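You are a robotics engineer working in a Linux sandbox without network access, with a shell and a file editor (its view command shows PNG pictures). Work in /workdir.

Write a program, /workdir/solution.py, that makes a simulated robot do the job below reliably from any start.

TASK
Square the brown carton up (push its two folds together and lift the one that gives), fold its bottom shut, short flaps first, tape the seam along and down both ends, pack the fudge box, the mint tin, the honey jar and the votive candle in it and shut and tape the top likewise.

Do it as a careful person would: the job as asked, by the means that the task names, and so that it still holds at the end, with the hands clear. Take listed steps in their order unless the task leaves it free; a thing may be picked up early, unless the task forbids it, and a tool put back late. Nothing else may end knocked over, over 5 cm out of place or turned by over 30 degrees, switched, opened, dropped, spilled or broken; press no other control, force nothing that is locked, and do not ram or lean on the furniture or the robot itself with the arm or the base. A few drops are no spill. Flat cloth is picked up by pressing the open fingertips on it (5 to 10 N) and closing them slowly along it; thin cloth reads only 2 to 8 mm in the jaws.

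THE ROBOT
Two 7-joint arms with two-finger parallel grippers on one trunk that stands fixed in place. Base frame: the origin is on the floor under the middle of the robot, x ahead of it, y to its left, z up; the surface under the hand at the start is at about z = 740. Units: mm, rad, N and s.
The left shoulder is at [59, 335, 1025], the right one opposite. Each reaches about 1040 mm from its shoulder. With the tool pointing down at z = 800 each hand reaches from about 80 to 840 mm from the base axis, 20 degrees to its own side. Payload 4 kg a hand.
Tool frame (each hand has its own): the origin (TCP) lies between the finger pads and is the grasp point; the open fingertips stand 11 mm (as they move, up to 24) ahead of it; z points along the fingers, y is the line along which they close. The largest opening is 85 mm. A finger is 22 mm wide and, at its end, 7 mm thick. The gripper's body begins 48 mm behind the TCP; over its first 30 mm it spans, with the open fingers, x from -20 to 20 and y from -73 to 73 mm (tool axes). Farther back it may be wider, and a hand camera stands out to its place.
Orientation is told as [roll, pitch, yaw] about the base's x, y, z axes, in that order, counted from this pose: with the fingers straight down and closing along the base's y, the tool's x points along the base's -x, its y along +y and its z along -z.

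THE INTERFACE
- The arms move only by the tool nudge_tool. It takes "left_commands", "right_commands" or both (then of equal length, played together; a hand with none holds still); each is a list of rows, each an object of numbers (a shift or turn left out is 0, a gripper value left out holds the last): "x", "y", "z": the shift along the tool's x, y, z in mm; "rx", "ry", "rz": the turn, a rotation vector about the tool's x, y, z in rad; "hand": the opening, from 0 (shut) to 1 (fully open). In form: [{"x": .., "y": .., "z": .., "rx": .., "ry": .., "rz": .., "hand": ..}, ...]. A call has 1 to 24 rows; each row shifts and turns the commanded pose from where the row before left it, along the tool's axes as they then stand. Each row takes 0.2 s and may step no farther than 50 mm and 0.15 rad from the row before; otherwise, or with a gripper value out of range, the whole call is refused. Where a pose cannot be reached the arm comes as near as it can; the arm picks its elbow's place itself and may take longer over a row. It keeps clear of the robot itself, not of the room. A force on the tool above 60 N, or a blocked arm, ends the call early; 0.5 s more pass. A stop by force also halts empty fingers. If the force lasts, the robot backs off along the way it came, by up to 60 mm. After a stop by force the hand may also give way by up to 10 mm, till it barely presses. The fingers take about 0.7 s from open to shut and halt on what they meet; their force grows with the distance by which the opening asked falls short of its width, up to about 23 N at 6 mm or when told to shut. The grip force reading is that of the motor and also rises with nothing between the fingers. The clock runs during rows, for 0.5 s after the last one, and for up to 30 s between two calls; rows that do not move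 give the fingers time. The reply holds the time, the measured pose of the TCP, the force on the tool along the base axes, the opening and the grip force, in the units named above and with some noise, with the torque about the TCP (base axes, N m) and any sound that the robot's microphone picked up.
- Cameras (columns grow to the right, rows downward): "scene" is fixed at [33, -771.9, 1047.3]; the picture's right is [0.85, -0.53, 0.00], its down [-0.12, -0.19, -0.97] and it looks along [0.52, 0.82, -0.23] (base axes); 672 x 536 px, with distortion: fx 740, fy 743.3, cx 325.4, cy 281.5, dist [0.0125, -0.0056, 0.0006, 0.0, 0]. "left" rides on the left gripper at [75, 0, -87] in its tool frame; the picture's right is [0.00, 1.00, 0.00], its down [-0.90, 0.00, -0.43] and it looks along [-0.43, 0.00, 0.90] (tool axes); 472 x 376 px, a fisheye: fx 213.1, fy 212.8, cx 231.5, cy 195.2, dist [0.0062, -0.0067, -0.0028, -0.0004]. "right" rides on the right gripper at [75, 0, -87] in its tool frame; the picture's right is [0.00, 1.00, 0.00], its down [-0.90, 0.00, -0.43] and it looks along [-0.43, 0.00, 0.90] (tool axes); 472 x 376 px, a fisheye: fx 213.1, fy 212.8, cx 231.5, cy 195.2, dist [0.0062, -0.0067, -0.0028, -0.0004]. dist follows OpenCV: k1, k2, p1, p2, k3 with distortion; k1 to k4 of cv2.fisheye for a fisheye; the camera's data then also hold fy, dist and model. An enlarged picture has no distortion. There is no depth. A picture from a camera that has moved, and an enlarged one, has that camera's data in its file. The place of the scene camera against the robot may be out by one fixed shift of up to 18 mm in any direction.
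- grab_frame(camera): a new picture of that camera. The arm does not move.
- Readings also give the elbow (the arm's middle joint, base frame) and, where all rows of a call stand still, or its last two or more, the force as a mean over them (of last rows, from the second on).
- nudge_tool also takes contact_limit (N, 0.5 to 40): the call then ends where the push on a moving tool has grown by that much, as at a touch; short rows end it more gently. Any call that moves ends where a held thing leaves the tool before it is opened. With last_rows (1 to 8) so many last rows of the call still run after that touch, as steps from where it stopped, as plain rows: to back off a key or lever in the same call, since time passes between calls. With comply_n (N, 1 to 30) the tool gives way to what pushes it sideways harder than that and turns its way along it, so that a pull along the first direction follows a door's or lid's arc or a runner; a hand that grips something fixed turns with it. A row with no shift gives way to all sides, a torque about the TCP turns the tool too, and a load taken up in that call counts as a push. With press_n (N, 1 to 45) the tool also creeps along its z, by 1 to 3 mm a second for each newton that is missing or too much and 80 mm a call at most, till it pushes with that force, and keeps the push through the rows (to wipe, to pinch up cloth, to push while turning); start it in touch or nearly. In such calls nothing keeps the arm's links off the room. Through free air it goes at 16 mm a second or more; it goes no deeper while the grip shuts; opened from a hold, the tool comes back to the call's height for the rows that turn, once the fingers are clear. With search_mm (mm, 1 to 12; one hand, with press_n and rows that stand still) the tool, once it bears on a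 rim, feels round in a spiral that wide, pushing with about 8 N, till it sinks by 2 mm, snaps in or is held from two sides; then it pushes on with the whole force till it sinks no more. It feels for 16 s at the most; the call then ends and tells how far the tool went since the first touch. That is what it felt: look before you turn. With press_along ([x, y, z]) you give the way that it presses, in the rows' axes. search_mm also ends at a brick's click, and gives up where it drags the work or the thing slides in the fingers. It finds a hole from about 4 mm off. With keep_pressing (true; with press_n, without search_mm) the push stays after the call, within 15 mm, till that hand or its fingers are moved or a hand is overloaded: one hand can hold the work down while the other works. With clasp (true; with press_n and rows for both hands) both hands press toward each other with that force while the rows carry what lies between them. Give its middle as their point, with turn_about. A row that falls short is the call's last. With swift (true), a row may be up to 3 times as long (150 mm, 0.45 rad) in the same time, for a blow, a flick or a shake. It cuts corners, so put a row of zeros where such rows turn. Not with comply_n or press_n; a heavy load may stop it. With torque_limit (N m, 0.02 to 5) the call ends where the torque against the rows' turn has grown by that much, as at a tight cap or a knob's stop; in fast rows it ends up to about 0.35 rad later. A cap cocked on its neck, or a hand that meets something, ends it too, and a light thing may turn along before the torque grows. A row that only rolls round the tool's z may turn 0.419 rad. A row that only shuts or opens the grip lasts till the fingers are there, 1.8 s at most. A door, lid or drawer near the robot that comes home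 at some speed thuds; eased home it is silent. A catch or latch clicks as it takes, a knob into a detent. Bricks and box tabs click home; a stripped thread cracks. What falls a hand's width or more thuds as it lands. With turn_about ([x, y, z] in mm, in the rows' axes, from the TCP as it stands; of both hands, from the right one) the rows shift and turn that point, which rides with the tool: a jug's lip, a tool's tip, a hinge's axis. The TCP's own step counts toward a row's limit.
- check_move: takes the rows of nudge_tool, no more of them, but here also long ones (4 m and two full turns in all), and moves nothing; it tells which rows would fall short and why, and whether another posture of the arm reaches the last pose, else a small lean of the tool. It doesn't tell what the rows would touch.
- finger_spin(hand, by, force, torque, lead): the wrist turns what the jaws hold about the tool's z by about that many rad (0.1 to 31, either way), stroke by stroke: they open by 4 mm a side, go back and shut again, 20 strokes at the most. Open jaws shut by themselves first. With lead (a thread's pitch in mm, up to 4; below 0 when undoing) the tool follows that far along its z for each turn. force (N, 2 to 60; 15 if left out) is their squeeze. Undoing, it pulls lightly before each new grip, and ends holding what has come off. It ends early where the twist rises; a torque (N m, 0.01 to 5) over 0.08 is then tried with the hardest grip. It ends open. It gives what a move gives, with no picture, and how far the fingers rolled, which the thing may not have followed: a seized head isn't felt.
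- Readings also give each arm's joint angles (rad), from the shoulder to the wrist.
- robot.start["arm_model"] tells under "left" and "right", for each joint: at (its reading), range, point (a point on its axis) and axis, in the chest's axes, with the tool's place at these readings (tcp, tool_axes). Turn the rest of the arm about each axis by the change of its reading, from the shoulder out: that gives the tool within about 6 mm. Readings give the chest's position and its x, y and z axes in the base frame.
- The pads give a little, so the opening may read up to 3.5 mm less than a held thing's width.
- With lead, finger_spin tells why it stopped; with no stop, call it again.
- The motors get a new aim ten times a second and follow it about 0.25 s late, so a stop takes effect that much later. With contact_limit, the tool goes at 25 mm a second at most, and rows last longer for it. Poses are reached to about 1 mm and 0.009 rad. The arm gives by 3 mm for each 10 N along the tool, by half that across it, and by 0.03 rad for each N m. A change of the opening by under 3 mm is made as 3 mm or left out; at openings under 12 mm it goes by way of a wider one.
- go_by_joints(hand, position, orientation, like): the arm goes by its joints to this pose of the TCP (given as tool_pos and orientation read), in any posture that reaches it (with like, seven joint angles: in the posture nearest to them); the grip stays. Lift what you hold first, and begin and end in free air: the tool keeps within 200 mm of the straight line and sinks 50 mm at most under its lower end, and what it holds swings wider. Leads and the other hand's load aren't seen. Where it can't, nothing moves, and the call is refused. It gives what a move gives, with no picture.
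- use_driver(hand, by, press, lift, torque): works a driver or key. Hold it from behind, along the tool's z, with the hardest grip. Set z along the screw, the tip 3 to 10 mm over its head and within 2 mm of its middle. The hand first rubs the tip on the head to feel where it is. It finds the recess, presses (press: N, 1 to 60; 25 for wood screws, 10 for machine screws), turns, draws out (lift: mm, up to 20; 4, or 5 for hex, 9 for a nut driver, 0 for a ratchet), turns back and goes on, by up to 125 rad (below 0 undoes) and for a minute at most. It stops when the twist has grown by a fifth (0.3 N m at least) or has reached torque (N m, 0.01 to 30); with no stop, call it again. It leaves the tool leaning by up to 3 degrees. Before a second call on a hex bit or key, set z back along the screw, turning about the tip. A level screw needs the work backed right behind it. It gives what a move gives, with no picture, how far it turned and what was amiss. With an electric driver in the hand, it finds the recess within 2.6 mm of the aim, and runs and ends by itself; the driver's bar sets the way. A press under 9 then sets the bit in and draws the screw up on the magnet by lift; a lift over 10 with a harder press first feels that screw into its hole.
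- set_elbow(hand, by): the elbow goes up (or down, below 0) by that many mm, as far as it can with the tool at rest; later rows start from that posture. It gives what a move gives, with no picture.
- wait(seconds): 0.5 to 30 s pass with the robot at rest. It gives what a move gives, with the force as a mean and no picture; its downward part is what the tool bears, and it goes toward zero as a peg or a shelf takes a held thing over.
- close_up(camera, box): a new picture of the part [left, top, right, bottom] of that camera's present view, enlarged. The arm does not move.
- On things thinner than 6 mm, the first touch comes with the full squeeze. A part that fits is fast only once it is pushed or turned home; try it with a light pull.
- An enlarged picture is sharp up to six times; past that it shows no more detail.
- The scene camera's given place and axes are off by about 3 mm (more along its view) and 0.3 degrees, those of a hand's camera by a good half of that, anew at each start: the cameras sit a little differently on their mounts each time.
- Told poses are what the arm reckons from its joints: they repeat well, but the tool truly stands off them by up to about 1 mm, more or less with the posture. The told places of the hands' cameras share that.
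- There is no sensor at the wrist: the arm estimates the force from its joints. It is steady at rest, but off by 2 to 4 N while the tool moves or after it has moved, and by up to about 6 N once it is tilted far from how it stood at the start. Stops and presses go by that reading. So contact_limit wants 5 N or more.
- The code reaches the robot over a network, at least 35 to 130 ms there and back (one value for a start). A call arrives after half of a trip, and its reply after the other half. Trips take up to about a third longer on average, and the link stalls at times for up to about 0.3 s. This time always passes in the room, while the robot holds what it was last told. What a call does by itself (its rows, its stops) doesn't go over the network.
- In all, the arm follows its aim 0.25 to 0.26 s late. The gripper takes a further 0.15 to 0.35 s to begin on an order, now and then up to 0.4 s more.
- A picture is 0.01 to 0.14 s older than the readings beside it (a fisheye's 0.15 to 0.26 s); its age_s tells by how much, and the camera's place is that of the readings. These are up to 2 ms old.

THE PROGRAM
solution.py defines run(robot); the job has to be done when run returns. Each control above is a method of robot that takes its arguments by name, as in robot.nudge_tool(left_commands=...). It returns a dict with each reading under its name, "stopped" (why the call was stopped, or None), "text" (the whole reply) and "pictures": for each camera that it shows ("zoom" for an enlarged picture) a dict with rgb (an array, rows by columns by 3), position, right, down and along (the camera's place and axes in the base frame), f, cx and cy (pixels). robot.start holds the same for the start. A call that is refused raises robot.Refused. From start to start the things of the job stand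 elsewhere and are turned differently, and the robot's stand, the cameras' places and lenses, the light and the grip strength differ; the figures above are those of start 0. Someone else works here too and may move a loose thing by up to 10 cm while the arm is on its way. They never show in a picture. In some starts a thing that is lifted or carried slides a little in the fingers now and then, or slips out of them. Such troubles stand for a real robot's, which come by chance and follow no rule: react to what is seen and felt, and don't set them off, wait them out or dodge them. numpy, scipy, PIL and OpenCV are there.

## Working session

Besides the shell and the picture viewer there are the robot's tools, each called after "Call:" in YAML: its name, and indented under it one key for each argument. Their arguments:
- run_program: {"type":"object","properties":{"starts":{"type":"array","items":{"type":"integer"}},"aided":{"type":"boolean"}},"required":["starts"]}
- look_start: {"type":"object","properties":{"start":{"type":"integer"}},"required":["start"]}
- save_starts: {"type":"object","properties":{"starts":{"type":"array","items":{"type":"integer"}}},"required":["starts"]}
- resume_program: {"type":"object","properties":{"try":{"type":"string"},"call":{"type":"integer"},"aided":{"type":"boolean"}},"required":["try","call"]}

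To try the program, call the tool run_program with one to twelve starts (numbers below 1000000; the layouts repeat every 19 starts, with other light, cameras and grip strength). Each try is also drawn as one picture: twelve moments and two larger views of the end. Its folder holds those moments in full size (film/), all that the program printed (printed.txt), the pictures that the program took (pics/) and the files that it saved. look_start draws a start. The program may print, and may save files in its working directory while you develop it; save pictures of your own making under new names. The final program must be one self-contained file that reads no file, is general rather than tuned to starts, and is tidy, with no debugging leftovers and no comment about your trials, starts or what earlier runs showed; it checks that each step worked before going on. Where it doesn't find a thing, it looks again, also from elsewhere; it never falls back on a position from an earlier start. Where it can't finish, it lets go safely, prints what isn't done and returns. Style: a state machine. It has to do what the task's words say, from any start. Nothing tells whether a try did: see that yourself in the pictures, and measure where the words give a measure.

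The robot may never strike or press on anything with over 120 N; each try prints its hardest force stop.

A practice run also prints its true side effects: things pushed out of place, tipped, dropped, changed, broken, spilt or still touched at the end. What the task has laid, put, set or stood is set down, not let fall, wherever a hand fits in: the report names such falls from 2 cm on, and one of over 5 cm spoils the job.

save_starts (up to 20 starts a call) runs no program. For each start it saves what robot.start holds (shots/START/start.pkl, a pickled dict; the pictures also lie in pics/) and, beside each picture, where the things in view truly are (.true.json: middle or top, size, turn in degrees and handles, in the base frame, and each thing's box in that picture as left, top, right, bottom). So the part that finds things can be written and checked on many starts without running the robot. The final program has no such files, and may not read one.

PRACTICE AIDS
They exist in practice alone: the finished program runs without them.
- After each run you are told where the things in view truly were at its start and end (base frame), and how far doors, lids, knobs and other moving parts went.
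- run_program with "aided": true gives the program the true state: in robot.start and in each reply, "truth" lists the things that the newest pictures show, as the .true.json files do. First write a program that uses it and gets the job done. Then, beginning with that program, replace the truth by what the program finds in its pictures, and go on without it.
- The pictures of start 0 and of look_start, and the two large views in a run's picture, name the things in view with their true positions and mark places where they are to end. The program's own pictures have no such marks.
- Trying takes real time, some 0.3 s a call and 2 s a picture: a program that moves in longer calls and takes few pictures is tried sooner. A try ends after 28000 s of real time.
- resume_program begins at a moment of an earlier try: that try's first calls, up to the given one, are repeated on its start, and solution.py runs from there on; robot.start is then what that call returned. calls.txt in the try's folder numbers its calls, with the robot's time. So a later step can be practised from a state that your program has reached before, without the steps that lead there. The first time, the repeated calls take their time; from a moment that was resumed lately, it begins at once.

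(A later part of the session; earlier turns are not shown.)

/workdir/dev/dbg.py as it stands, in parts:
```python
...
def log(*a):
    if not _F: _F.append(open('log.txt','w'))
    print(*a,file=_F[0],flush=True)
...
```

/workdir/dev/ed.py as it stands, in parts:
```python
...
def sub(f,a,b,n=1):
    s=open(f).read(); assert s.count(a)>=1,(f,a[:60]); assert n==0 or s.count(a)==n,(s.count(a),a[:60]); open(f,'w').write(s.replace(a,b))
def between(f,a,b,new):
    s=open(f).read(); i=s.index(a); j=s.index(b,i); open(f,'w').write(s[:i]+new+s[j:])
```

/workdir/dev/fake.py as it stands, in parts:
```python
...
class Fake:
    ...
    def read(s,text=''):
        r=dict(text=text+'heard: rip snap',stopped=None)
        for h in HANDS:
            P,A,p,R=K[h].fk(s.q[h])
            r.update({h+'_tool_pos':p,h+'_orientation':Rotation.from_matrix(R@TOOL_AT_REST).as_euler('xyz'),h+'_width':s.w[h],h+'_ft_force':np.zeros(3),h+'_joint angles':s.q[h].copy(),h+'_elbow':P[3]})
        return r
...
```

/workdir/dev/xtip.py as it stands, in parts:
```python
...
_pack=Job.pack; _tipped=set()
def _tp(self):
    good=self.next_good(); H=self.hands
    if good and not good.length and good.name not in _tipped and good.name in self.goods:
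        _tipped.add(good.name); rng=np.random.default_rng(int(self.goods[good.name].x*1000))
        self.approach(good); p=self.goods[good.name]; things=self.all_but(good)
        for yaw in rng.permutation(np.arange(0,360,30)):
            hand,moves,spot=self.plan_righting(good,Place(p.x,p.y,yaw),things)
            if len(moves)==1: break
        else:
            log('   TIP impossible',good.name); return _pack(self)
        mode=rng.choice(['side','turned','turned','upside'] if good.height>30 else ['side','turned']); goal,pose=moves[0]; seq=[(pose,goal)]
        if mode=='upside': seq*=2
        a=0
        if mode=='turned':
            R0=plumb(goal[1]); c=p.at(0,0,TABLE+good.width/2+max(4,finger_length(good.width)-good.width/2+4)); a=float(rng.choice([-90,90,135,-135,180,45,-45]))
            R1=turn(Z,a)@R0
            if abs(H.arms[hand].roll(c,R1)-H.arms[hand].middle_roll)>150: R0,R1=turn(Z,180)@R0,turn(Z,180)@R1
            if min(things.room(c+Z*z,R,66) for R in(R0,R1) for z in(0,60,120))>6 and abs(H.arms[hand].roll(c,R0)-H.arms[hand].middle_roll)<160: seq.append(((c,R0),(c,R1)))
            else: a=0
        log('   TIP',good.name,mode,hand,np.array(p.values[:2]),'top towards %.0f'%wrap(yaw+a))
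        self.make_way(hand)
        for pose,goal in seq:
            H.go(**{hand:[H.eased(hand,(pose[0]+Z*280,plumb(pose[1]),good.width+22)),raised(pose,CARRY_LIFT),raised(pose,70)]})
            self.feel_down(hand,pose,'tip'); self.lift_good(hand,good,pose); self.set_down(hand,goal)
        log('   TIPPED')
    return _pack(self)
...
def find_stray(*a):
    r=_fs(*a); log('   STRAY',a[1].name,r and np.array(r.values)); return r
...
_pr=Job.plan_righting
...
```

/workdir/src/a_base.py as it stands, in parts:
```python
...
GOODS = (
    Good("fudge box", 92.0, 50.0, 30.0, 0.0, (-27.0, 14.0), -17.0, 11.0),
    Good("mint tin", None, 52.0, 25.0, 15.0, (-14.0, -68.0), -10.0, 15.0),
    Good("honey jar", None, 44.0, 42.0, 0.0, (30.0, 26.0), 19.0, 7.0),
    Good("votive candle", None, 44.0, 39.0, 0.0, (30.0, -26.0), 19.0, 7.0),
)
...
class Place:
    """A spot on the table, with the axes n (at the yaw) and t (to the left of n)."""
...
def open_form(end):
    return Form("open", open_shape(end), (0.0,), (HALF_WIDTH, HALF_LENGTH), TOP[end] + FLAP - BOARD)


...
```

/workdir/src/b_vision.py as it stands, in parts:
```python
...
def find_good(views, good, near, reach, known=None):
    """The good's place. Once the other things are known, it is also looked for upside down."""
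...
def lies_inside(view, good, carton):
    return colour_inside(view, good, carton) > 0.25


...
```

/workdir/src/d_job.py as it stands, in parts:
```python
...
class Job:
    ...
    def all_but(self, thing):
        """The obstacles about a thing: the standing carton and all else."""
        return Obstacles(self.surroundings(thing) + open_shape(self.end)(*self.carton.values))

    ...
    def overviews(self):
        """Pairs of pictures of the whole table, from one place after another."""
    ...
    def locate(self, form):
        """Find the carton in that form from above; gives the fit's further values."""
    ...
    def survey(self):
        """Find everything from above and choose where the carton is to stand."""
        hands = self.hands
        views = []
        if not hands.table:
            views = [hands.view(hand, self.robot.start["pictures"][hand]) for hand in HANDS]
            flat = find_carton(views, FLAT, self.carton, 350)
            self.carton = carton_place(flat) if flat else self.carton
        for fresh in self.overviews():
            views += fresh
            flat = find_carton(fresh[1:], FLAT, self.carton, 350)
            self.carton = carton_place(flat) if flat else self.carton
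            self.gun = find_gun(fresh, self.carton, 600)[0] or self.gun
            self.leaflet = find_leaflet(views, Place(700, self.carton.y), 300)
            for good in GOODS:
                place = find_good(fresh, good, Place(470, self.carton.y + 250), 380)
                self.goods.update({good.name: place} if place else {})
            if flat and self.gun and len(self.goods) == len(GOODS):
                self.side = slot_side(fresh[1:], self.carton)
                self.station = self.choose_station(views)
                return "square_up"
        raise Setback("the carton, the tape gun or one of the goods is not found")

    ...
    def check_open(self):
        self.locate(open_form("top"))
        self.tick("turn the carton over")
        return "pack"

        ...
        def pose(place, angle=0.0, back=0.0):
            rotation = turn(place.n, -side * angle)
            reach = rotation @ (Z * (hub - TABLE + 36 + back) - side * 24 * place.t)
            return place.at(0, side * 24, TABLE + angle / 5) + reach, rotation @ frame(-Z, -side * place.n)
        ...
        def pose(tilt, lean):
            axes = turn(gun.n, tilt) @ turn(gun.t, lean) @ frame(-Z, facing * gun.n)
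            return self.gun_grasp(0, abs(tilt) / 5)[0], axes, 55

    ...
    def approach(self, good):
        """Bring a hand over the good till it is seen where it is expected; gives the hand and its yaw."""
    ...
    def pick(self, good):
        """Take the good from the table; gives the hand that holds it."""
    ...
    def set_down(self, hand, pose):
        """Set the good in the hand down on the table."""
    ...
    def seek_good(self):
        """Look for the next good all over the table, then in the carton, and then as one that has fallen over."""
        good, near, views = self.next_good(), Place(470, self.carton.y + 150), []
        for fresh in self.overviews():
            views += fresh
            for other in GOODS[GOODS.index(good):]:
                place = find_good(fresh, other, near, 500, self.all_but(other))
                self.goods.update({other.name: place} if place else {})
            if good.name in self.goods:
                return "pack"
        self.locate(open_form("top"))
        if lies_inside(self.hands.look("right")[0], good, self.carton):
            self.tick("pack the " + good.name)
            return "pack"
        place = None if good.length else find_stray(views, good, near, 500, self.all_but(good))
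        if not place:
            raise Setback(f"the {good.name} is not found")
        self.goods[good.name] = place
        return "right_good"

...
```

View /workdir/pics/m.png

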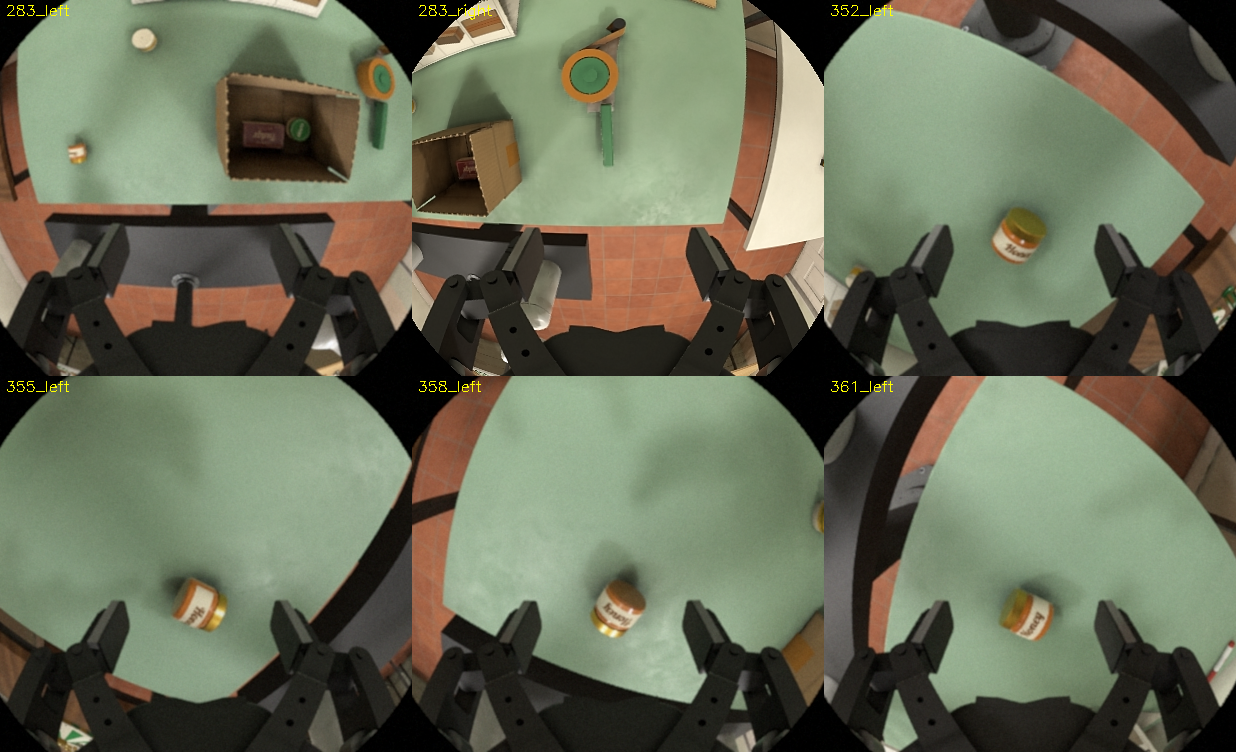

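```bash
cd /workdir/dev; cat > e92.py <<'E'
from ed import *
between(D,'''        for fresh in self.overviews():
            views += fresh
            for other in GOODS''','''        self.locate(open_form("top"))
        if lies_inside(''','''        for fresh in self.overviews():
            views += fresh
            place = find_good(fresh, good, near, 500, self.all_but(good))
            if place:
                self.goods[good.name] = place
                return "pack"
''')
sub(D,'''        place = None if good.length else find_stray(''','''        for other in GOODS[GOODS.index(good) + 1:]:
            before = self.goods[other.name]
            self.goods[other.name] = find_good(views, other, before, 130, self.all_but(other)) or before
        place = None if good.length else find_stray(''')
E
python3 e92.py; python3 - <<'E'
s=open('xtip.py').read()
a=s.index("        for yaw in rng.perm"); b=s.index("        mode=rng")
s=s[:a]+'''        for tries in range(2):
            for yaw in rng.permutation(np.arange(0,360,60)):
                hand,moves,spot=_pr(self,good,Place(p.x,p.y,yaw),things)
                if len(moves)==1: break
            if len(moves)==1 or tries: break
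            hand=self.pick(good); pose=self.lifted_from; self.set_down(hand,(pose[0]+spot.foot-self.goods[good.name].foot,pose[1])); self.goods[good.name]=Place(spot.x,spot.y); self.approach(good); p=self.goods[good.name]
        if len(moves)>1: log('   TIP impossible',good.name); return _pack(self)
'''+s[b:]
open('xtip.py','w').write(s)
E
cd ..; python3 dev/b.py stop=fold_short:top x=xtip.py; grep -n "def pack" -A14 src/d_job.py
```

```text
989:    def pack(self):
990-        """Put the next good into the carton."""
991-        hands, good = self.hands, self.next_good()
992-        if not good:
993-            return "fold_short"
994-        if good.name not in self.goods:
995-            return "seek_good"
996-        if len(self.missed) > 2:
997-            return "drag_good"
998-        hand = self.pick(good)
999-        self.see_carton(hand, open_form("top"))
1000-        way = [self.place_pose(good, lift) for lift in (CARRY_LIFT, 170, 50, 1)]
1001-        hands.go(**{hand: way[:1]})
1002-        hands.true_up()
1003-        if not hands.go(**{hand: way[1:]}, touch=9) and hands.aim[hand][0][2] > way[-1][0][2] + 18:
```

Call:
run_program:
  starts: [157,159,160,162,166,171]

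```text
start 157: the program ran to its end; ended at 712 s after 400 calls; force stops 0; side effects: none; picture: runs/092_start157/film.png
truly, at the start (base frame, mm): brown carton middle [417.0, -267.0, 742.0], turned -86.0 degrees; fudge box middle [464.0, -42.0, 755.0], turned 66.0 degrees; brown carton inside top [372.0, -270.0, 818.0], turned -86.0 degrees; mint tin middle [452.0, 122.0, 752.0], turned -136.0 degrees; honey jar middle [294.0, -90.0, 761.0], turned 102.0 degrees; votive candle middle [295.0, 16.0, 759.0], turned 15.0 degrees; green tape gun middle [454.0, -636.0, 769.0], turned 5.0 degrees; brown carton right top flap middle [514.0, -446.0, 744.0], turned to -0.0 degrees (shut 90.0, open 0.0); brown carton right wall middle [430.0, -452.0, 744.0], turned to 2.0 degrees (shut 90.0, open 0.0); brown carton back top flap middle [516.0, -411.0, 751.0], turned to 0.0 degrees (shut 90.0, open 0.0); brown carton back wall middle [427.0, -417.0, 751.0], turned to 178.0 degrees (shut 90.0, open 0.0); brown carton right bottom flap middle [345.0, -458.0, 744.0], turned to -0.0 degrees (shut 90.0, open 0.0); brown carton back bottom flap middle [339.0, -423.0, 751.0], turned to 0.0 degrees (shut 90.0, open 0.0); brown carton left wall middle [414.0, -232.0, 748.0], turned to 2.0 degrees (shut 90.0, open 0.0); brown carton left bottom flap middle [329.0, -238.0, 748.0], turned to 0.0 degrees (shut 90.0, open 0.0); brown carton left top flap middle [499.0, -226.0, 748.0], turned to 0.0 degrees (shut 90.0, open 0.0)
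truly, at the end (base frame, mm): brown carton middle [528.0, -248.0, 792.0], turned -90.0 degrees; fudge box middle [422.0, -236.0, 761.0], turned 89.0 degrees; mint tin middle [427.0, 136.0, 766.0], turned 148.0 degrees; honey jar middle [294.0, -90.0, 761.0], turned 102.0 degrees; votive candle middle [295.0, 16.0, 759.0], turned 15.0 degrees; leaflet middle [748.0, -205.0, 873.0], turned -80.0 degrees; brown carton front top flap middle [528.0, -248.0, 881.0], turned to 0.4 degrees (shut 90.0, open 0.0); brown carton right top flap middle [451.0, -363.0, 877.0], turned to -0.0 degrees (shut 90.0, open 0.0); brown carton right wall middle [451.0, -363.0, 792.0], turned to 87.5 degrees (shut 90.0, open 0.0); mirror drum middle [325.0, 745.0, 800.0], turned -90.0 degrees; brown carton right bottom flap middle [450.0, -325.0, 746.0], turned to 90.0 degrees (shut 90.0, open 0.0); brown carton front bottom flap middle [490.0, -248.0, 742.0], turned to 90.3 degrees (shut 90.0, open 0.0); brown carton back top flap middle [376.0, -254.0, 881.0], turned to 1.3 degrees (shut 90.0, open 0.0); brown carton left top flap middle [452.0, -139.0, 877.0], turned to 0.0 degrees (shut 90.0, open 0.0); green tape gun middle [456.0, -639.0, 769.0], turned 4.0 degrees; brown carton back bottom flap middle [413.0, -254.0, 742.0], turned to 90.3 degrees (shut 90.0, open 0.0)
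truly, parts that move: brown carton right top flap turns from 90 (shut) to 0 (open) degrees: -0 at the start, -0 to -0 on the way, -0 at the end; brown carton right wall turns from 90 (shut) to 0 (open) degrees: 2 at the start, 2 to 135 on the way, 87.5 at the end; brown carton back top flap turns from 90 (shut) to 0 (open) degrees: 0 at the start, 0 to 1.7 on the way, 1.3 at the end; brown carton back wall turns from 90 (shut) to 0 (open) degrees: 178 at the start, 45 to 178 on the way, 92.5 at the end; brown carton right bottom flap turns from 90 (shut) to 0 (open) degrees: -0 at the start, -0 to 153.2 on the way, 90 at the end; brown carton back bottom flap turns from 90 (shut) to 0 (open) degrees: 0 at the start, 0 to 90.4 on the way, 90.3 at the end; brown carton left wall turns from 90 (shut) to 0 (open) degrees: 2 at the start, 2 to 135 on the way, 87.5 at the end; brown carton left bottom flap turns from 90 (shut) to 0 (open) degrees: 0 at the start, 0 to 151.8 on the way, 90 at the end
tape (bottom): the tape gun slipped out of the right hand
spot_gun (bottom): the tape gun does not lie where it did
pack (top): the mint tin has been moved
pack (top): the mint tin is not where it was
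pack (top): the mint tin has been moved
pack (top): the mint tin has been moved
pack (top): the mint tin is not where it was
pack (top): the mint tin is not where it was
pack (top): the mint tin has been moved
pack (top): the mint tin is not where it was
pack (top): the mint tin is not where it was
Not done: pack the mint tin, pack the honey jar, pack the votive candle, fold the top shut, tape the top

start 159: the program ran to its end; ended at 680 s after 367 calls; force stops 0; side effects: none; picture: runs/092_start159/film.png
truly, at the start (base frame, mm): brown carton middle [502.0, -146.0, 742.0], turned -113.0 degrees; fudge box middle [540.0, 170.0, 755.0], turned 110.0 degrees; brown carton inside top [461.0, -129.0, 818.0], turned -113.0 degrees; mint tin middle [455.0, 71.0, 752.0], turned -73.0 degrees; honey jar middle [565.0, 45.0, 761.0], turned 3.0 degrees; votive candle middle [656.0, 103.0, 759.0], turned 38.0 degrees; brown carton back wall middle [444.0, -284.0, 751.0], turned to 178.0 degrees (shut 90.0, open 0.0); brown carton back top flap middle [525.0, -319.0, 751.0], turned to 0.0 degrees (shut 90.0, open 0.0); brown carton back bottom flap middle [362.0, -249.0, 751.0], turned to 0.0 degrees (shut 90.0, open 0.0); brown carton right bottom flap middle [352.0, -283.0, 744.0], turned to -0.0 degrees (shut 90.0, open 0.0); brown carton front top flap middle [584.0, -181.0, 742.0], turned to 0.0 degrees (shut 90.0, open 0.0); brown carton left wall middle [516.0, -114.0, 748.0], turned to 2.0 degrees (shut 90.0, open 0.0); brown carton front bottom flap middle [421.0, -111.0, 742.0], turned to 0.0 degrees (shut 90.0, open 0.0); brown carton left top flap middle [594.0, -147.0, 748.0], turned to 0.0 degrees (shut 90.0, open 0.0);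 brown carton left bottom flap middle [438.0, -81.0, 748.0], turned to 0.0 degrees (shut 90.0, open 0.0)
truly, at the end (base frame, mm): brown carton middle [519.0, -198.0, 792.0], turned -91.0 degrees; fudge box middle [412.0, -185.0, 761.0], turned 89.0 degrees; mint tin middle [372.0, 29.0, 765.0], turned -91.0 degrees; honey jar middle [565.0, 45.0, 761.0], turned 3.0 degrees; votive candle middle [656.0, 100.0, 759.0], turned 38.0 degrees; brown carton left top flap middle [443.0, -89.0, 877.0], turned to 0.0 degrees (shut 90.0, open 0.0); brown carton left wall middle [443.0, -89.0, 792.0], turned to 87.4 degrees (shut 90.0, open 0.0); brown carton back top flap middle [367.0, -203.0, 881.0], turned to 1.3 degrees (shut 90.0, open 0.0); brown carton front top flap middle [519.0, -198.0, 881.0], turned to -0.0 degrees (shut 90.0, open 0.0); brown carton left bottom flap middle [445.0, -127.0, 746.0], turned to 89.9 degrees (shut 90.0, open 0.0); brown carton back wall middle [366.0, -203.0, 792.0], turned to 92.6 degrees (shut 90.0, open 0.0); brown carton back bottom flap middle [404.0, -203.0, 742.0], turned to 90.2 degrees (shut 90.0, open 0.0); brown carton right top flap middle [442.0, -312.0, 877.0], turned to 0.1 degrees (shut 90.0, open 0.0); brown carton front bottom flap middle [481.0, -198.0, 742.0], turned to 90.2 degrees (shut 90.0, open 0.0); brown carton right wall middle [442.0, -312.0, 792.0], turned to 87.4 degrees (shut 90.0, open 0.0); green tape gun middle [562.0, -685.0, 769.0], turned 28.0 degrees
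truly, parts that move: brown carton back wall turns from 90 (shut) to 0 (open) degrees: 178 at the start, 45 to 178 on the way, 92.6 at the end; brown carton back top flap turns from 90 (shut) to 0 (open) degrees: 0 at the start, 0 to 2.5 on the way, 1.3 at the end; brown carton back bottom flap turns from 90 (shut) to 0 (open) degrees: 0 at the start, 0 to 90.4 on the way, 90.2 at the end; brown carton right bottom flap turns from 90 (shut) to 0 (open) degrees: -0 at the start, -0 to 152.4 on the way, 89.9 at the end; brown carton front top flap turns from 90 (shut) to 0 (open) degrees: 0 at the start, 0 to 1 on the way, -0 at the end; brown carton left wall turns from 90 (shut) to 0 (open) degrees: 2 at the start, 2 to 135 on the way, 87.4 at the end; brown carton front bottom flap turns from 90 (shut) to 0 (open) degrees: 0 at the start, 0 to 90.3 on the way, 90.2 at the end; brown carton left top flap turns from 90 (shut) to 0 (open) degrees: 0 at the start, 0 to 0 on the way, 0 at the end
pack (top): the fingers met something tip
pack (top): the mint tin is not where it was
pack (top): the mint tin is not where it was
pack (top): the mint tin is not where it was
pack (top): the mint tin is not where it was
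pack (top): the mint tin is not where it was
pack (top): the mint tin is not where it was
pack (top): the mint tin is not where it was
pack (top): the mint tin has been moved
Not done: pack the mint tin, pack the honey jar, pack the votive candle, fold the top shut, tape the top

start 160: the program ran to its end; ended at 628 s after 357 calls; force stops 0; side effects: none; picture: runs/092_start160/film.png
truly, at the start (base frame, mm): brown carton middle [385.0, -75.0, 742.0], turned -90.0 degrees; fudge box middle [570.0, 153.0, 755.0], turned -160.0 degrees; brown carton inside top [340.0, -75.0, 818.0], turned -90.0 degrees; mint tin middle [381.0, 174.0, 752.0], turned -168.0 degrees; honey jar middle [494.0, 275.0, 761.0], turned 158.0 degrees; votive candle middle [243.0, 197.0, 759.0], turned -108.0 degrees; brown carton left top flap middle [470.0, -40.0, 748.0], turned to 0.0 degrees (shut 90.0, open 0.0); brown carton front top flap middle [474.0, -75.0, 742.0], turned to 0.0 degrees (shut 90.0, open 0.0); brown carton left wall middle [385.0, -40.0, 748.0], turned to 2.0 degrees (shut 90.0, open 0.0); brown carton back top flap middle [474.0, -225.0, 751.0], turned to 0.0 degrees (shut 90.0, open 0.0); brown carton back wall middle [385.0, -225.0, 751.0], turned to 178.0 degrees (shut 90.0, open 0.0); brown carton left bottom flap middle [300.0, -40.0, 748.0], turned to 0.0 degrees (shut 90.0, open 0.0); brown carton front bottom flap middle [296.0, -75.0, 742.0], turned to 0.0 degrees (shut 90.0, open 0.0); brown carton back bottom flap middle [296.0, -225.0, 751.0], turned to 0.0 degrees (shut 90.0, open 0.0); leaflet middle [729.0, -150.0, 873.0], turned -90.0 degrees
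truly, at the end (base frame, mm): brown carton middle [516.0, -195.0, 792.0], turned -89.0 degrees; fudge box middle [408.0, -183.0, 761.0], turned 89.0 degrees; brown carton inside top [439.0, -196.0, 748.0], turned -89.0 degrees; mint tin middle [381.0, 176.0, 766.0], turned 150.0 degrees; honey jar middle [494.0, 275.0, 761.0], turned 158.0 degrees; votive candle middle [243.0, 197.0, 759.0], turned -108.0 degrees; brown carton right top flap middle [441.0, -311.0, 877.0], turned to 0.1 degrees (shut 90.0, open 0.0); brown carton back top flap middle [363.0, -204.0, 881.0], turned to 1.1 degrees (shut 90.0, open 0.0); brown carton right wall middle [440.0, -311.0, 792.0], turned to 87.4 degrees (shut 90.0, open 0.0); green tape gun middle [393.0, -499.0, 769.0], turned -51.0 degrees; brown carton back wall middle [362.0, -204.0, 792.0], turned to 92.6 degrees (shut 90.0, open 0.0); brown carton right bottom flap middle [438.0, -273.0, 746.0], turned to 89.9 degrees (shut 90.0, open 0.0); brown carton front top flap middle [515.0, -195.0, 881.0], turned to 0.5 degrees (shut 90.0, open 0.0); brown carton back bottom flap middle [400.0, -203.0, 742.0], turned to 90.2 degrees (shut 90.0, open 0.0); brown carton left top flap middle [437.0, -88.0, 877.0], turned to 0.0 degrees (shut 90.0, open 0.0); brown carton front bottom flap middle [477.0, -196.0, 742.0], turned to 90.2 degrees (shut 90.0, open 0.0)
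truly, parts that move: brown carton left top flap turns from 90 (shut) to 0 (open) degrees: 0 at the start, 0 to 0 on the way, 0 at the end; brown carton front top flap turns from 90 (shut) to 0 (open) degrees: 0 at the start, 0 to 1.1 on the way, 0.5 at the end; brown carton left wall turns from 90 (shut) to 0 (open) degrees: 2 at the start, 2 to 135 on the way, 87.4 at the end; brown carton back top flap turns from 90 (shut) to 0 (open) degrees: 0 at the start, 0 to 1.9 on the way, 1.1 at the end; brown carton back wall turns from 90 (shut) to 0 (open) degrees: 178 at the start, 45 to 178 on the way, 92.6 at the end; brown carton left bottom flap turns from 90 (shut) to 0 (open) degrees: 0 at the start, 0 to 152.9 on the way, 89.9 at the end; brown carton front bottom flap turns from 90 (shut) to 0 (open) degrees: 0 at the start, 0 to 90.4 on the way, 90.2 at the end; brown carton back bottom flap turns from 90 (shut) to 0 (open) degrees: 0 at the start, 0 to 90.4 on the way, 90.2 at the end
pack (top): the mint tin is not where it was
pack (top): the mint tin is not where it was
pack (top): the mint tin is not where it was
pack (top): the mint tin is not where it was
pack (top): the mint tin is not where it was
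pack (top): the mint tin is not where it was
pack (top): the mint tin is not where it was
pack (top): the mint tin is not where it was
pack (top): the mint tin is not where it was
Not done: pack the mint tin, pack the honey jar, pack the votive candle, fold the top shut, tape the top

start 162: the program ran to its end; ended at 639 s after 393 calls; force stops 0; side effects: none; picture: runs/092_start162/film.png
truly, at the start (base frame, mm): brown carton middle [494.0, -64.0, 742.0], turned -96.0 degrees; fudge box middle [671.0, 163.0, 755.0], turned -94.0 degrees; brown carton inside top [450.0, -59.0, 818.0], turned -96.0 degrees; mint tin middle [508.0, 191.0, 752.0], turned 98.0 degrees; honey jar middle [660.0, 296.0, 761.0], turned 48.0 degrees; votive candle middle [502.0, 307.0, 759.0], turned 74.0 degrees; brown carton back wall middle [478.0, -213.0, 751.0], turned to 178.0 degrees (shut 90.0, open 0.0); brown carton back top flap middle [566.0, -222.0, 751.0], turned to 0.0 degrees (shut 90.0, open 0.0); brown carton front top flap middle [582.0, -73.0, 742.0], turned to 0.0 degrees (shut 90.0, open 0.0); brown carton left wall middle [498.0, -29.0, 748.0], turned to 2.0 degrees (shut 90.0, open 0.0); brown carton left top flap middle [582.0, -38.0, 748.0], turned to 0.0 degrees (shut 90.0, open 0.0); brown carton back bottom flap middle [390.0, -204.0, 751.0], turned to 0.0 degrees (shut 90.0, open 0.0); brown carton front bottom flap middle [406.0, -55.0, 742.0], turned to 0.0 degrees (shut 90.0, open 0.0); brown carton left bottom flap middle [413.0, -20.0, 748.0], turned to 0.0 degrees (shut 90.0, open 0.0); brown carton right bottom flap middle [390.0, -239.0, 744.0], turned to -0.0 degrees (shut 90.0, open 0.0); green tape gun middle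 [573.0, -411.0, 769.0], turned -6.0 degrees
truly, at the end (base frame, mm): brown carton middle [513.0, -184.0, 792.0], turned -89.0 degrees; fudge box middle [406.0, -175.0, 761.0], turned -91.0 degrees; mint tin middle [509.0, 195.0, 766.0], turned -165.0 degrees; honey jar middle [660.0, 296.0, 761.0], turned 48.0 degrees; votive candle middle [502.0, 307.0, 759.0], turned 74.0 degrees; brown carton right top flap middle [438.0, -300.0, 877.0], turned to -0.0 degrees (shut 90.0, open 0.0); brown carton right wall middle [438.0, -300.0, 792.0], turned to 87.5 degrees (shut 90.0, open 0.0); brown carton left top flap middle [435.0, -76.0, 877.0], turned to 0.0 degrees (shut 90.0, open 0.0); brown carton back top flap middle [360.0, -192.0, 881.0], turned to 0.5 degrees (shut 90.0, open 0.0)
truly, parts that move: brown carton back wall turns from 90 (shut) to 0 (open) degrees: 178 at the start, 45 to 178 on the way, 92.5 at the end; brown carton back top flap turns from 90 (shut) to 0 (open) degrees: 0 at the start, 0 to 2.1 on the way, 0.5 at the end; brown carton front top flap turns from 90 (shut) to 0 (open) degrees: 0 at the start, 0 to 1.1 on the way, 0.3 at the end; brown carton left wall turns from 90 (shut) to 0 (open) degrees: 2 at the start, 2 to 135 on the way, 87.5 at the end; brown carton left top flap turns from 90 (shut) to 0 (open) degrees: 0 at the start, 0 to 0 on the way, 0 at the end; brown carton back bottom flap turns from 90 (shut) to 0 (open) degrees: 0 at the start, 0 to 90.4 on the way, 90.3 at the end; brown carton front bottom flap turns from 90 (shut) to 0 (open) degrees: 0 at the start, 0 to 90.4 on the way, 90.3 at the end; brown carton left bottom flap turns from 90 (shut) to 0 (open) degrees: 0 at the start, 0 to 150.3 on the way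, 90 at the end
pack (top): the mint tin is not where it was
pack (top): the mint tin has been moved
pack (top): the mint tin has been moved
pack (top): left hand out of reach, approached as far as the arm can: row 2 (row 2: joint 6 at its end (1 is at the shoulder); short by 20.0 mm and 0.0 rad)
pack (top): the mint tin is not seen twice in one place
pack (top): the mint tin is not where it was
pack (top): the mint tin has been moved
pack (top): the mint tin is not seen twice in one place
pack (top): the mint tin is not seen twice in one place
Not done: pack the mint tin, pack the honey jar, pack the votive candle, fold the top shut, tape the top

start 166: the program ran to its end; ended at 630 s after 361 calls; force stops 0; side effects: none; picture: runs/092_start166/film.png
truly, at the start (base frame, mm): brown carton middle [324.0, -94.0, 742.0], turned -72.0 degrees; fudge box middle [590.0, 67.0, 755.0], turned 159.0 degrees; brown carton inside top [281.0, -107.0, 818.0], turned -72.0 degrees; mint tin middle [319.0, 152.0, 752.0], turned 27.0 degrees; honey jar middle [421.0, 112.0, 761.0], turned -176.0 degrees; votive candle middle [372.0, 280.0, 759.0], turned -97.0 degrees; leaflet middle [670.0, -221.0, 873.0], turned -87.0 degrees; brown carton back top flap middle [454.0, -209.0, 751.0], turned to 0.0 degrees (shut 90.0, open 0.0); brown carton back wall middle [370.0, -236.0, 751.0], turned to 178.0 degrees (shut 90.0, open 0.0); brown carton front top flap middle [408.0, -66.0, 742.0], turned to 0.0 degrees (shut 90.0, open 0.0); brown carton left top flap middle [394.0, -34.0, 748.0], turned to 0.0 degrees (shut 90.0, open 0.0); brown carton left wall middle [313.0, -60.0, 748.0], turned to 2.0 degrees (shut 90.0, open 0.0); brown carton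 back bottom flap middle [285.0, -263.0, 751.0], turned to 0.0 degrees (shut 90.0, open 0.0); brown carton front bottom flap middle [239.0, -121.0, 742.0], turned to 0.0 degrees (shut 90.0, open 0.0); brown carton left bottom flap middle [232.0, -86.0, 748.0], turned to 0.0 degrees (shut 90.0, open 0.0); marker pen middle [820.0, 300.0, 749.0], turned -58.0 degrees
truly, at the end (base frame, mm): brown carton middle [470.0, -207.0, 792.0], turned -90.0 degrees; fudge box middle [363.0, -199.0, 761.0], turned 91.0 degrees; mint tin middle [376.0, -276.0, 773.0], turned -10.0 degrees; honey jar middle [421.0, 112.0, 761.0], turned -176.0 degrees; votive candle middle [372.0, 280.0, 759.0], turned -97.0 degrees; green tape gun middle [413.0, -563.0, 769.0], turned -8.0 degrees; brown carton right top flap middle [393.0, -322.0, 877.0], turned to -0.0 degrees (shut 90.0, open 0.0); brown carton right wall middle [392.0, -322.0, 792.0], turned to 87.5 degrees (shut 90.0, open 0.0); brown carton back top flap middle [317.0, -213.0, 881.0], turned to 1.2 degrees (shut 90.0, open 0.0); brown carton right bottom flap middle [391.0, -284.0, 746.0], turned to 89.9 degrees (shut 90.0, open 0.0); brown carton back wall middle [316.0, -213.0, 792.0], turned to 92.5 degrees (shut 90.0, open 0.0); mirror drum middle [275.0, 845.0, 800.0], turned -90.0 degrees; brown carton front top flap middle [470.0, -207.0, 881.0], turned to 0.1 degrees (shut 90.0, open 0.0)
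truly, parts that move: brown carton back top flap turns from 90 (shut) to 0 (open) degrees: 0 at the start, 0 to 2.3 on the way, 1.2 at the end; brown carton back wall turns from 90 (shut) to 0 (open) degrees: 178 at the start, 45 to 178 on the way, 92.5 at the end; brown carton front top flap turns from 90 (shut) to 0 (open) degrees: 0 at the start, -0.1 to 1.2 on the way, 0.1 at the end; brown carton left top flap turns from 90 (shut) to 0 (open) degrees: 0 at the start, 0 to 0 on the way, -0 at the end; brown carton left wall turns from 90 (shut) to 0 (open) degrees: 2 at the start, 2 to 135 on the way, 87.5 at the end; brown carton back bottom flap turns from 90 (shut) to 0 (open) degrees: 0 at the start, 0 to 90.4 on the way, 90.2 at the end; brown carton front bottom flap turns from 90 (shut) to 0 (open) degrees: 0 at the start, 0 to 90.4 on the way, 90.3 at the end; brown carton left bottom flap turns from 90 (shut) to 0 (open) degrees: 0 at the start, 0 to 152.5 on the way, 89.9 at the end
pack (top): the mint tin has been moved
pack (top): the mint tin has been moved
pack (top): the mint tin is not seen in the carton
pack (top): the mint tin is not where it was
pack (top): the mint tin is not where it was
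pack (top): the mint tin is not where it was
pack (top): the mint tin is not where it was
pack (top): the mint tin is not where it was
pack (top): the mint tin is not where it was
Not done: pack the mint tin, pack the honey jar, pack the votive candle, fold the top shut, tape the top

start 171: the program ran to its end; ended at 646 s after 355 calls; force stops 0; side effects: none; picture: runs/092_start171/film.png
truly, at the start (base frame, mm): brown carton middle [431.0, -118.0, 742.0], turned -86.0 degrees; fudge box middle [535.0, 70.0, 755.0], turned -25.0 degrees; brown carton inside top [386.0, -121.0, 818.0], turned -86.0 degrees; mint tin middle [408.0, 101.0, 752.0], turned 139.0 degrees; honey jar middle [459.0, 184.0, 761.0], turned -97.0 degrees; votive candle middle [539.0, 174.0, 759.0], turned -90.0 degrees; brown carton back top flap middle [530.0, -261.0, 751.0], turned to 0.0 degrees (shut 90.0, open 0.0); brown carton right top flap middle [529.0, -297.0, 744.0], turned to -0.0 degrees (shut 90.0, open 0.0); brown carton back wall middle [442.0, -268.0, 751.0], turned to 178.0 degrees (shut 90.0, open 0.0); brown carton right wall middle [444.0, -303.0, 744.0], turned to 2.0 degrees (shut 90.0, open 0.0); brown carton back bottom flap middle [353.0, -274.0, 751.0], turned to 0.0 degrees (shut 90.0, open 0.0); brown carton right bottom flap middle [359.0, -309.0, 744.0], turned to -0.0 degrees (shut 90.0, open 0.0); brown carton front top flap middle [519.0, -112.0, 742.0], turned to 0.0 degrees (shut 90.0, open 0.0); brown carton left top flap middle [513.0, -77.0, 748.0], turned to 0.0 degrees (shut 90.0, open 0.0); green tape gun middle [527.0, -513.0, 769.0], turned 36.0 degrees; brown carton left wall middle [428.0, -83.0, 748.0],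 turned to 2.0 degrees (shut 90.0, open 0.0)
truly, at the end (base frame, mm): brown carton middle [518.0, -196.0, 792.0], turned -90.0 degrees; fudge box middle [406.0, -187.0, 761.0], turned -88.0 degrees; brown carton inside top [442.0, -196.0, 748.0], turned -90.0 degrees; mint tin middle [426.0, -267.0, 760.0], turned -84.0 degrees; honey jar middle [483.0, -174.0, 767.0], turned -146.0 degrees; votive candle middle [477.0, -222.0, 765.0], turned 151.0 degrees; brown carton back top flap middle [366.0, -203.0, 881.0], turned to 1.1 degrees (shut 90.0, open 0.0); brown carton left top flap middle [441.0, -88.0, 877.0], turned to 0.0 degrees (shut 90.0, open 0.0); brown carton front top flap middle [518.0, -196.0, 881.0], turned to 0.4 degrees (shut 90.0, open 0.0); brown carton right top flap middle [442.0, -311.0, 877.0], turned to -0.0 degrees (shut 90.0, open 0.0); brown carton back wall middle [365.0, -203.0, 792.0], turned to 92.5 degrees (shut 90.0, open 0.0); brown carton left wall middle [441.0, -88.0, 792.0], turned to 87.5 degrees (shut 90.0, open 0.0); brown carton right wall middle [441.0, -311.0, 792.0], turned to 87.5 degrees (shut 90.0, open 0.0); brown carton back bottom flap middle [403.0, -203.0, 742.0], turned to 90.2 degrees (shut 90.0, open 0.0); brown carton left bottom flap middle [443.0, -126.0, 746.0], turned to 89.9 degrees (shut 90.0, open 0.0); brown carton right bottom flap middle [440.0, -273.0, 746.0], turned to 89.9 degrees (shut 90.0, open 0.0)
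truly, parts that move: brown carton back top flap turns from 90 (shut) to 0 (open) degrees: 0 at the start, 0 to 2.8 on the way, 1.1 at the end; brown carton right top flap turns from 90 (shut) to 0 (open) degrees: -0 at the start, -0 to -0 on the way, -0 at the end; brown carton back wall turns from 90 (shut) to 0 (open) degrees: 178 at the start, 45 to 178 on the way, 92.5 at the end; brown carton right wall turns from 90 (shut) to 0 (open) degrees: 2 at the start, 2 to 135 on the way, 87.5 at the end; brown carton back bottom flap turns from 90 (shut) to 0 (open) degrees: 0 at the start, 0 to 90.4 on the way, 90.2 at the end; brown carton right bottom flap turns from 90 (shut) to 0 (open) degrees: -0 at the start, -0 to 153 on the way, 89.9 at the end; brown carton front top flap turns from 90 (shut) to 0 (open) degrees: 0 at the start, 0 to 1.4 on the way, 0.4 at the end; brown carton left top flap turns from 90 (shut) to 0 (open) degrees: 0 at the start, 0 to 0 on the way, 0 at the end
Not done: fold the top shut, tape the top
```

```bash
cd /workdir; ls; ls dev | head -100; wc -l src/*.py src_090/*.py dev/final_090.py; ls runs | tail -30
```

```text
dev
pics
runs
shots
solution.py
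src
src_049
src_052
src_053
src_058
src_063
src_066
src_071
src_076
src_079
src_083
src_085
src_087
src_090
start0
b.py
base.py
cam.py
chk.py
cmp.py
col.py
dbg.py
e.py
e1.py
e2.py
e3.py
e4.py
e5.py
e53.py
e6.py
e81.py
e82.py
e84.py
e87.py
e91.py
e92.py
e_73.py
e_74.py
e_75.py
e_76.py
e_77.py
e_fin.py
ed.py
el.py
emu.py
ev.py
fake.py
final_090.py
fk.py
fk2.py
fk3.py
fs.py
fw.py
g1.py
g2.py
g3.py
g4.py
g5.py
g6.py
kin.py
land.py
last.sh
layouts.py
lg.py
lg.sh
lib.py
mk.py
mont.py
pc.py
pp.py
qs.py
sl.py
st.py
sw.py
t.py
t1.py
t10.py
t2.py
t3.py
t4.py
t5.py
t6.py
t7.py
t8.py
t9.py
t93.py
tc.py
tl.py
tv.py
v1.py
va.py
vv.py
x1.py
xtip.py
   347 src/a_base.py
   345 src/b_vision.py
   257 src/c_motion.py
  1020 src/d_job.py
   337 src_090/a_base.py
   318 src_090/b_vision.py
   257 src_090/c_motion.py
   952 src_090/d_job.py
  1864 dev/final_090.py
  5697 total
089_start168
089_start169
089_start170
089_start171
089_start172
089_start173
089_start174
089_start175
089_start176
089_start177
089_start178
090_start179
090_start180
090_start181
090_start182
090_start183
090_start185
090_start186
090_start187
090_start188
090_start189
090_start190
090_start203
091_start155
092_start157
092_start159
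092_start160
092_start162
092_start166
092_start171
```

```bash
cd /workdir; cp dev/final_090.py solution.py; diff -r src_090 src | head -500
```

```text
diff -r src_090/a_base.py src/a_base.py
268a269,278
> def laid(points, good):
>     """Points about a round good's middle, in the frame of the place where it lies with its top towards n."""
>     return points @ turn(Y, 90).T + Z * (TABLE + good.width / 2)
> 
> 
> def lying_shape(good):
>     points = laid(drum(0 * X, good.width / 2, -good.height / 2, good.height / 2), good)
>     return lambda x, y, yaw: [(Place(x, y, yaw).world(points), "not table")]
> 
> 
diff -r src_090/b_vision.py src/b_vision.py
248a249,275
> def find_stray(views, good, near, reach, known):
>     """The rough place of a thing of a round good's size and of any colour, off the known things."""
>     score, place, _ = search(views, outline_bands(good.height / 2, None, 60, 20, 12), ("not table", "table"),
>                              TABLE + good.width / 2, near.foot, reach, known=known)
>     return place if score > 0.5 else None
> 
> 
> def top_share(views, good, place):
>     """How much a lying good's face towards n has the colour of its top; a half if no view is on that face."""
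>     face = place.world(laid(np.vstack([drum(0 * X, radius, good.height / 2, good.height / 2)
>                                        for radius in (6, 12, 18)]), good))
>     shares = [view.share(good.name, face) for view in views if unit(view.eye - face.mean(axis=0)) @ place.n > 0.2]
>     return np.mean(shares) if shares else 0.5
> 
> 
> def find_fallen(views, good, near):
>     """The place of a round good that lies with its top towards n, or that stands on its top."""
>     result = settle(views, good_shape(good), near)
>     best, found = (result.support / 3, Place(*result.values)) if result else (0.0, None)
>     for yaw in range(0, 360, 45):
>         result = settle(views, lying_shape(good), Place(near.x, near.y, yaw))
>         score = result.support * top_share(views, good, Place(*result.values)) if result else 0.0
>         if score > best:
>             best, found = score, Place(*result.values)
>     return found
> 
> 
diff -r src_090/d_job.py src/d_job.py
62c62
<                     self.put_back(hand)
---
>                     self.set_down(hand, self.lifted_from)
852,853c852
<         place = self.goods[good.name]
<         pose = self.lifted_from = self.pick_pose(good, yaw)
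---
>         place, pose = self.goods[good.name], self.pick_pose(good, yaw)
858a858,862
>         self.lift_good(hand, good, pose)
>         return hand
> 
>     def lift_good(self, hand, good, pose):
>         hands = self.hands
863c867
<         hands.load[hand], self.missed = good.name, []
---
>         hands.load[hand], self.lifted_from, self.missed = good.name, pose, []
865d868
<         return hand
895,897c898,900
<     def put_back(self, hand):
<         """Set a good down where it was taken from."""
<         hands, pose = self.hands, self.lifted_from
---
>     def set_down(self, hand, pose):
>         """Set the good in the hand down on the table."""
>         hands = self.hands
898a902
>         hands.true_up(hand)
908,911c912,916
<         """Look for the next good all over the table, and then in the carton."""
<         good = self.next_good()
<         for views in self.overviews():
<             place = find_good(views, good, Place(470, self.carton.y + 150), 500, self.all_but(good))
---
>         """Look for the next good all over the table, then in the carton, and then as one that has fallen over."""
>         good, near, views = self.next_good(), Place(470, self.carton.y + 150), []
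>         for fresh in self.overviews():
>             views += fresh
>             place = find_good(fresh, good, near, 500, self.all_but(good))
916c921,928
<         if not lies_inside(self.hands.look("right")[0], good, self.carton):
---
>         if lies_inside(self.hands.look("right")[0], good, self.carton):
>             self.tick("pack the " + good.name)
>             return "pack"
>         for other in GOODS[GOODS.index(good) + 1:]:
>             before = self.goods[other.name]
>             self.goods[other.name] = find_good(views, other, before, 130, self.all_but(other)) or before
>         place = None if good.length else find_stray(views, good, near, 500, self.all_but(good))
>         if not place:
918c930,986
<         self.tick("pack the " + good.name)
---
>         self.goods[good.name] = place
>         return "right_good"
> 
>     def look_round(self, place, things):
>         """Pictures of a place from four sides, from as low as there is room."""
>         hands, hand, point = self.hands, "left" if place.y > self.carton.y else "right", place.at(0, 0, TABLE)
>         yaws = bearing(point - hands.arms[hand].shoulder) + np.arange(-135, 136, 45)
>         rings = [[hands.eased(hand, above(point + 130 * heading(yaw), distance, yaw)) for yaw in yaws]
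>                  for distance in (200, 260, 320, 380)]
>         ring = next((ring for ring in rings if min(things.room(*pose) for pose in ring) > 20), rings[-1])
>         self.make_way(hand)
>         hands.go(**{hand: rings[-1][:1]})
>         views = []
>         for way in (ring[:1], ring[1:3], ring[3:5], ring[5:]):
>             hands.go(**{hand: way})
>             views += hands.look(hand)
>         hands.go(**{hand: rings[-1][-1:]})
>         return views
> 
>     def plan_righting(self, good, start, things):
>         """The hand and its moves (from, to) that give a fallen good a quarter turn, elsewhere if need be."""
>         back = finger_length(good.width) - (good.height / 2 - 11) / cos(45)
> 
>         def moves(facing, spot):
>             def pose(place, lean, height):
>                 axes = turn(place.t, lean) @ frame(-Z, facing * place.n)
>                 return place.at(0, 0, TABLE + height / 2) - back * axes[:, 2], axes
>             carry = [(pose(start, 0, good.width), pose(spot, 0, good.width))] if spot is not start else []
>             return carry + [(pose(spot, 45, good.width), pose(spot, -45, good.height))]
> 
>         def cost(plan):
>             arm, poses = self.hands.arms[plan[0]], [pose for move in moves(*plan[1:]) for pose in move]
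>             way = [raised(pose, lift) for pose in poses for lift in (0, CARRY_LIFT / 2, CARRY_LIFT)]
>             roll = max(abs(arm.roll(position, plumb(axes)) - arm.middle_roll) for position, axes in poses)
>             return (2 * arm.strain(way) + 2 * lack(min(things.room(*pose, good.width + 22) for pose in way), 12)
>                     + lack(things.distance(plan[2].at(0, 0, TABLE + 40)[None])[0], 65) / 2
>                     + lack(120, roll) / 3 + 3 * len(poses) + norm(plan[2].foot - start.foot) / 100)
>         spots = [Place(*values) for values in product((370, 450, 530), (60, 180, 300), range(0, 360, 45))]
>         hand, facing, spot = min(product(HANDS, (1, -1), [start, *spots]), key=cost)
>         return hand, moves(facing, spot), spot
> 
>     def right_good(self):
>         """Stand up the round good that has fallen over; one that is upside down first comes to lie on its side."""
>         hands, good, self.resume = self.hands, self.next_good(), "seek_good"
>         things, rough = self.all_but(good), self.goods.pop(good.name)
>         start = find_fallen(self.look_round(rough, things), good, rough)
>         if not start:
>             raise Setback(f"the fallen {good.name} is not seen from nearby")
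>         hand, moves, spot = self.plan_righting(good, start, things)
>         self.make_way(hand)
>         for pose, goal in moves:
>             hands.go(**{hand: [hands.eased(hand, (pose[0] + Z * 280, plumb(pose[1]), good.width + 22)),
>                                raised(pose, CARRY_LIFT), raised(pose, 70)]})
>             self.feel_down(hand, pose, "at the fallen " + good.name)
>             self.lift_good(hand, good, pose)
>             self.set_down(hand, goal)
>         self.goods[good.name] = spot
```

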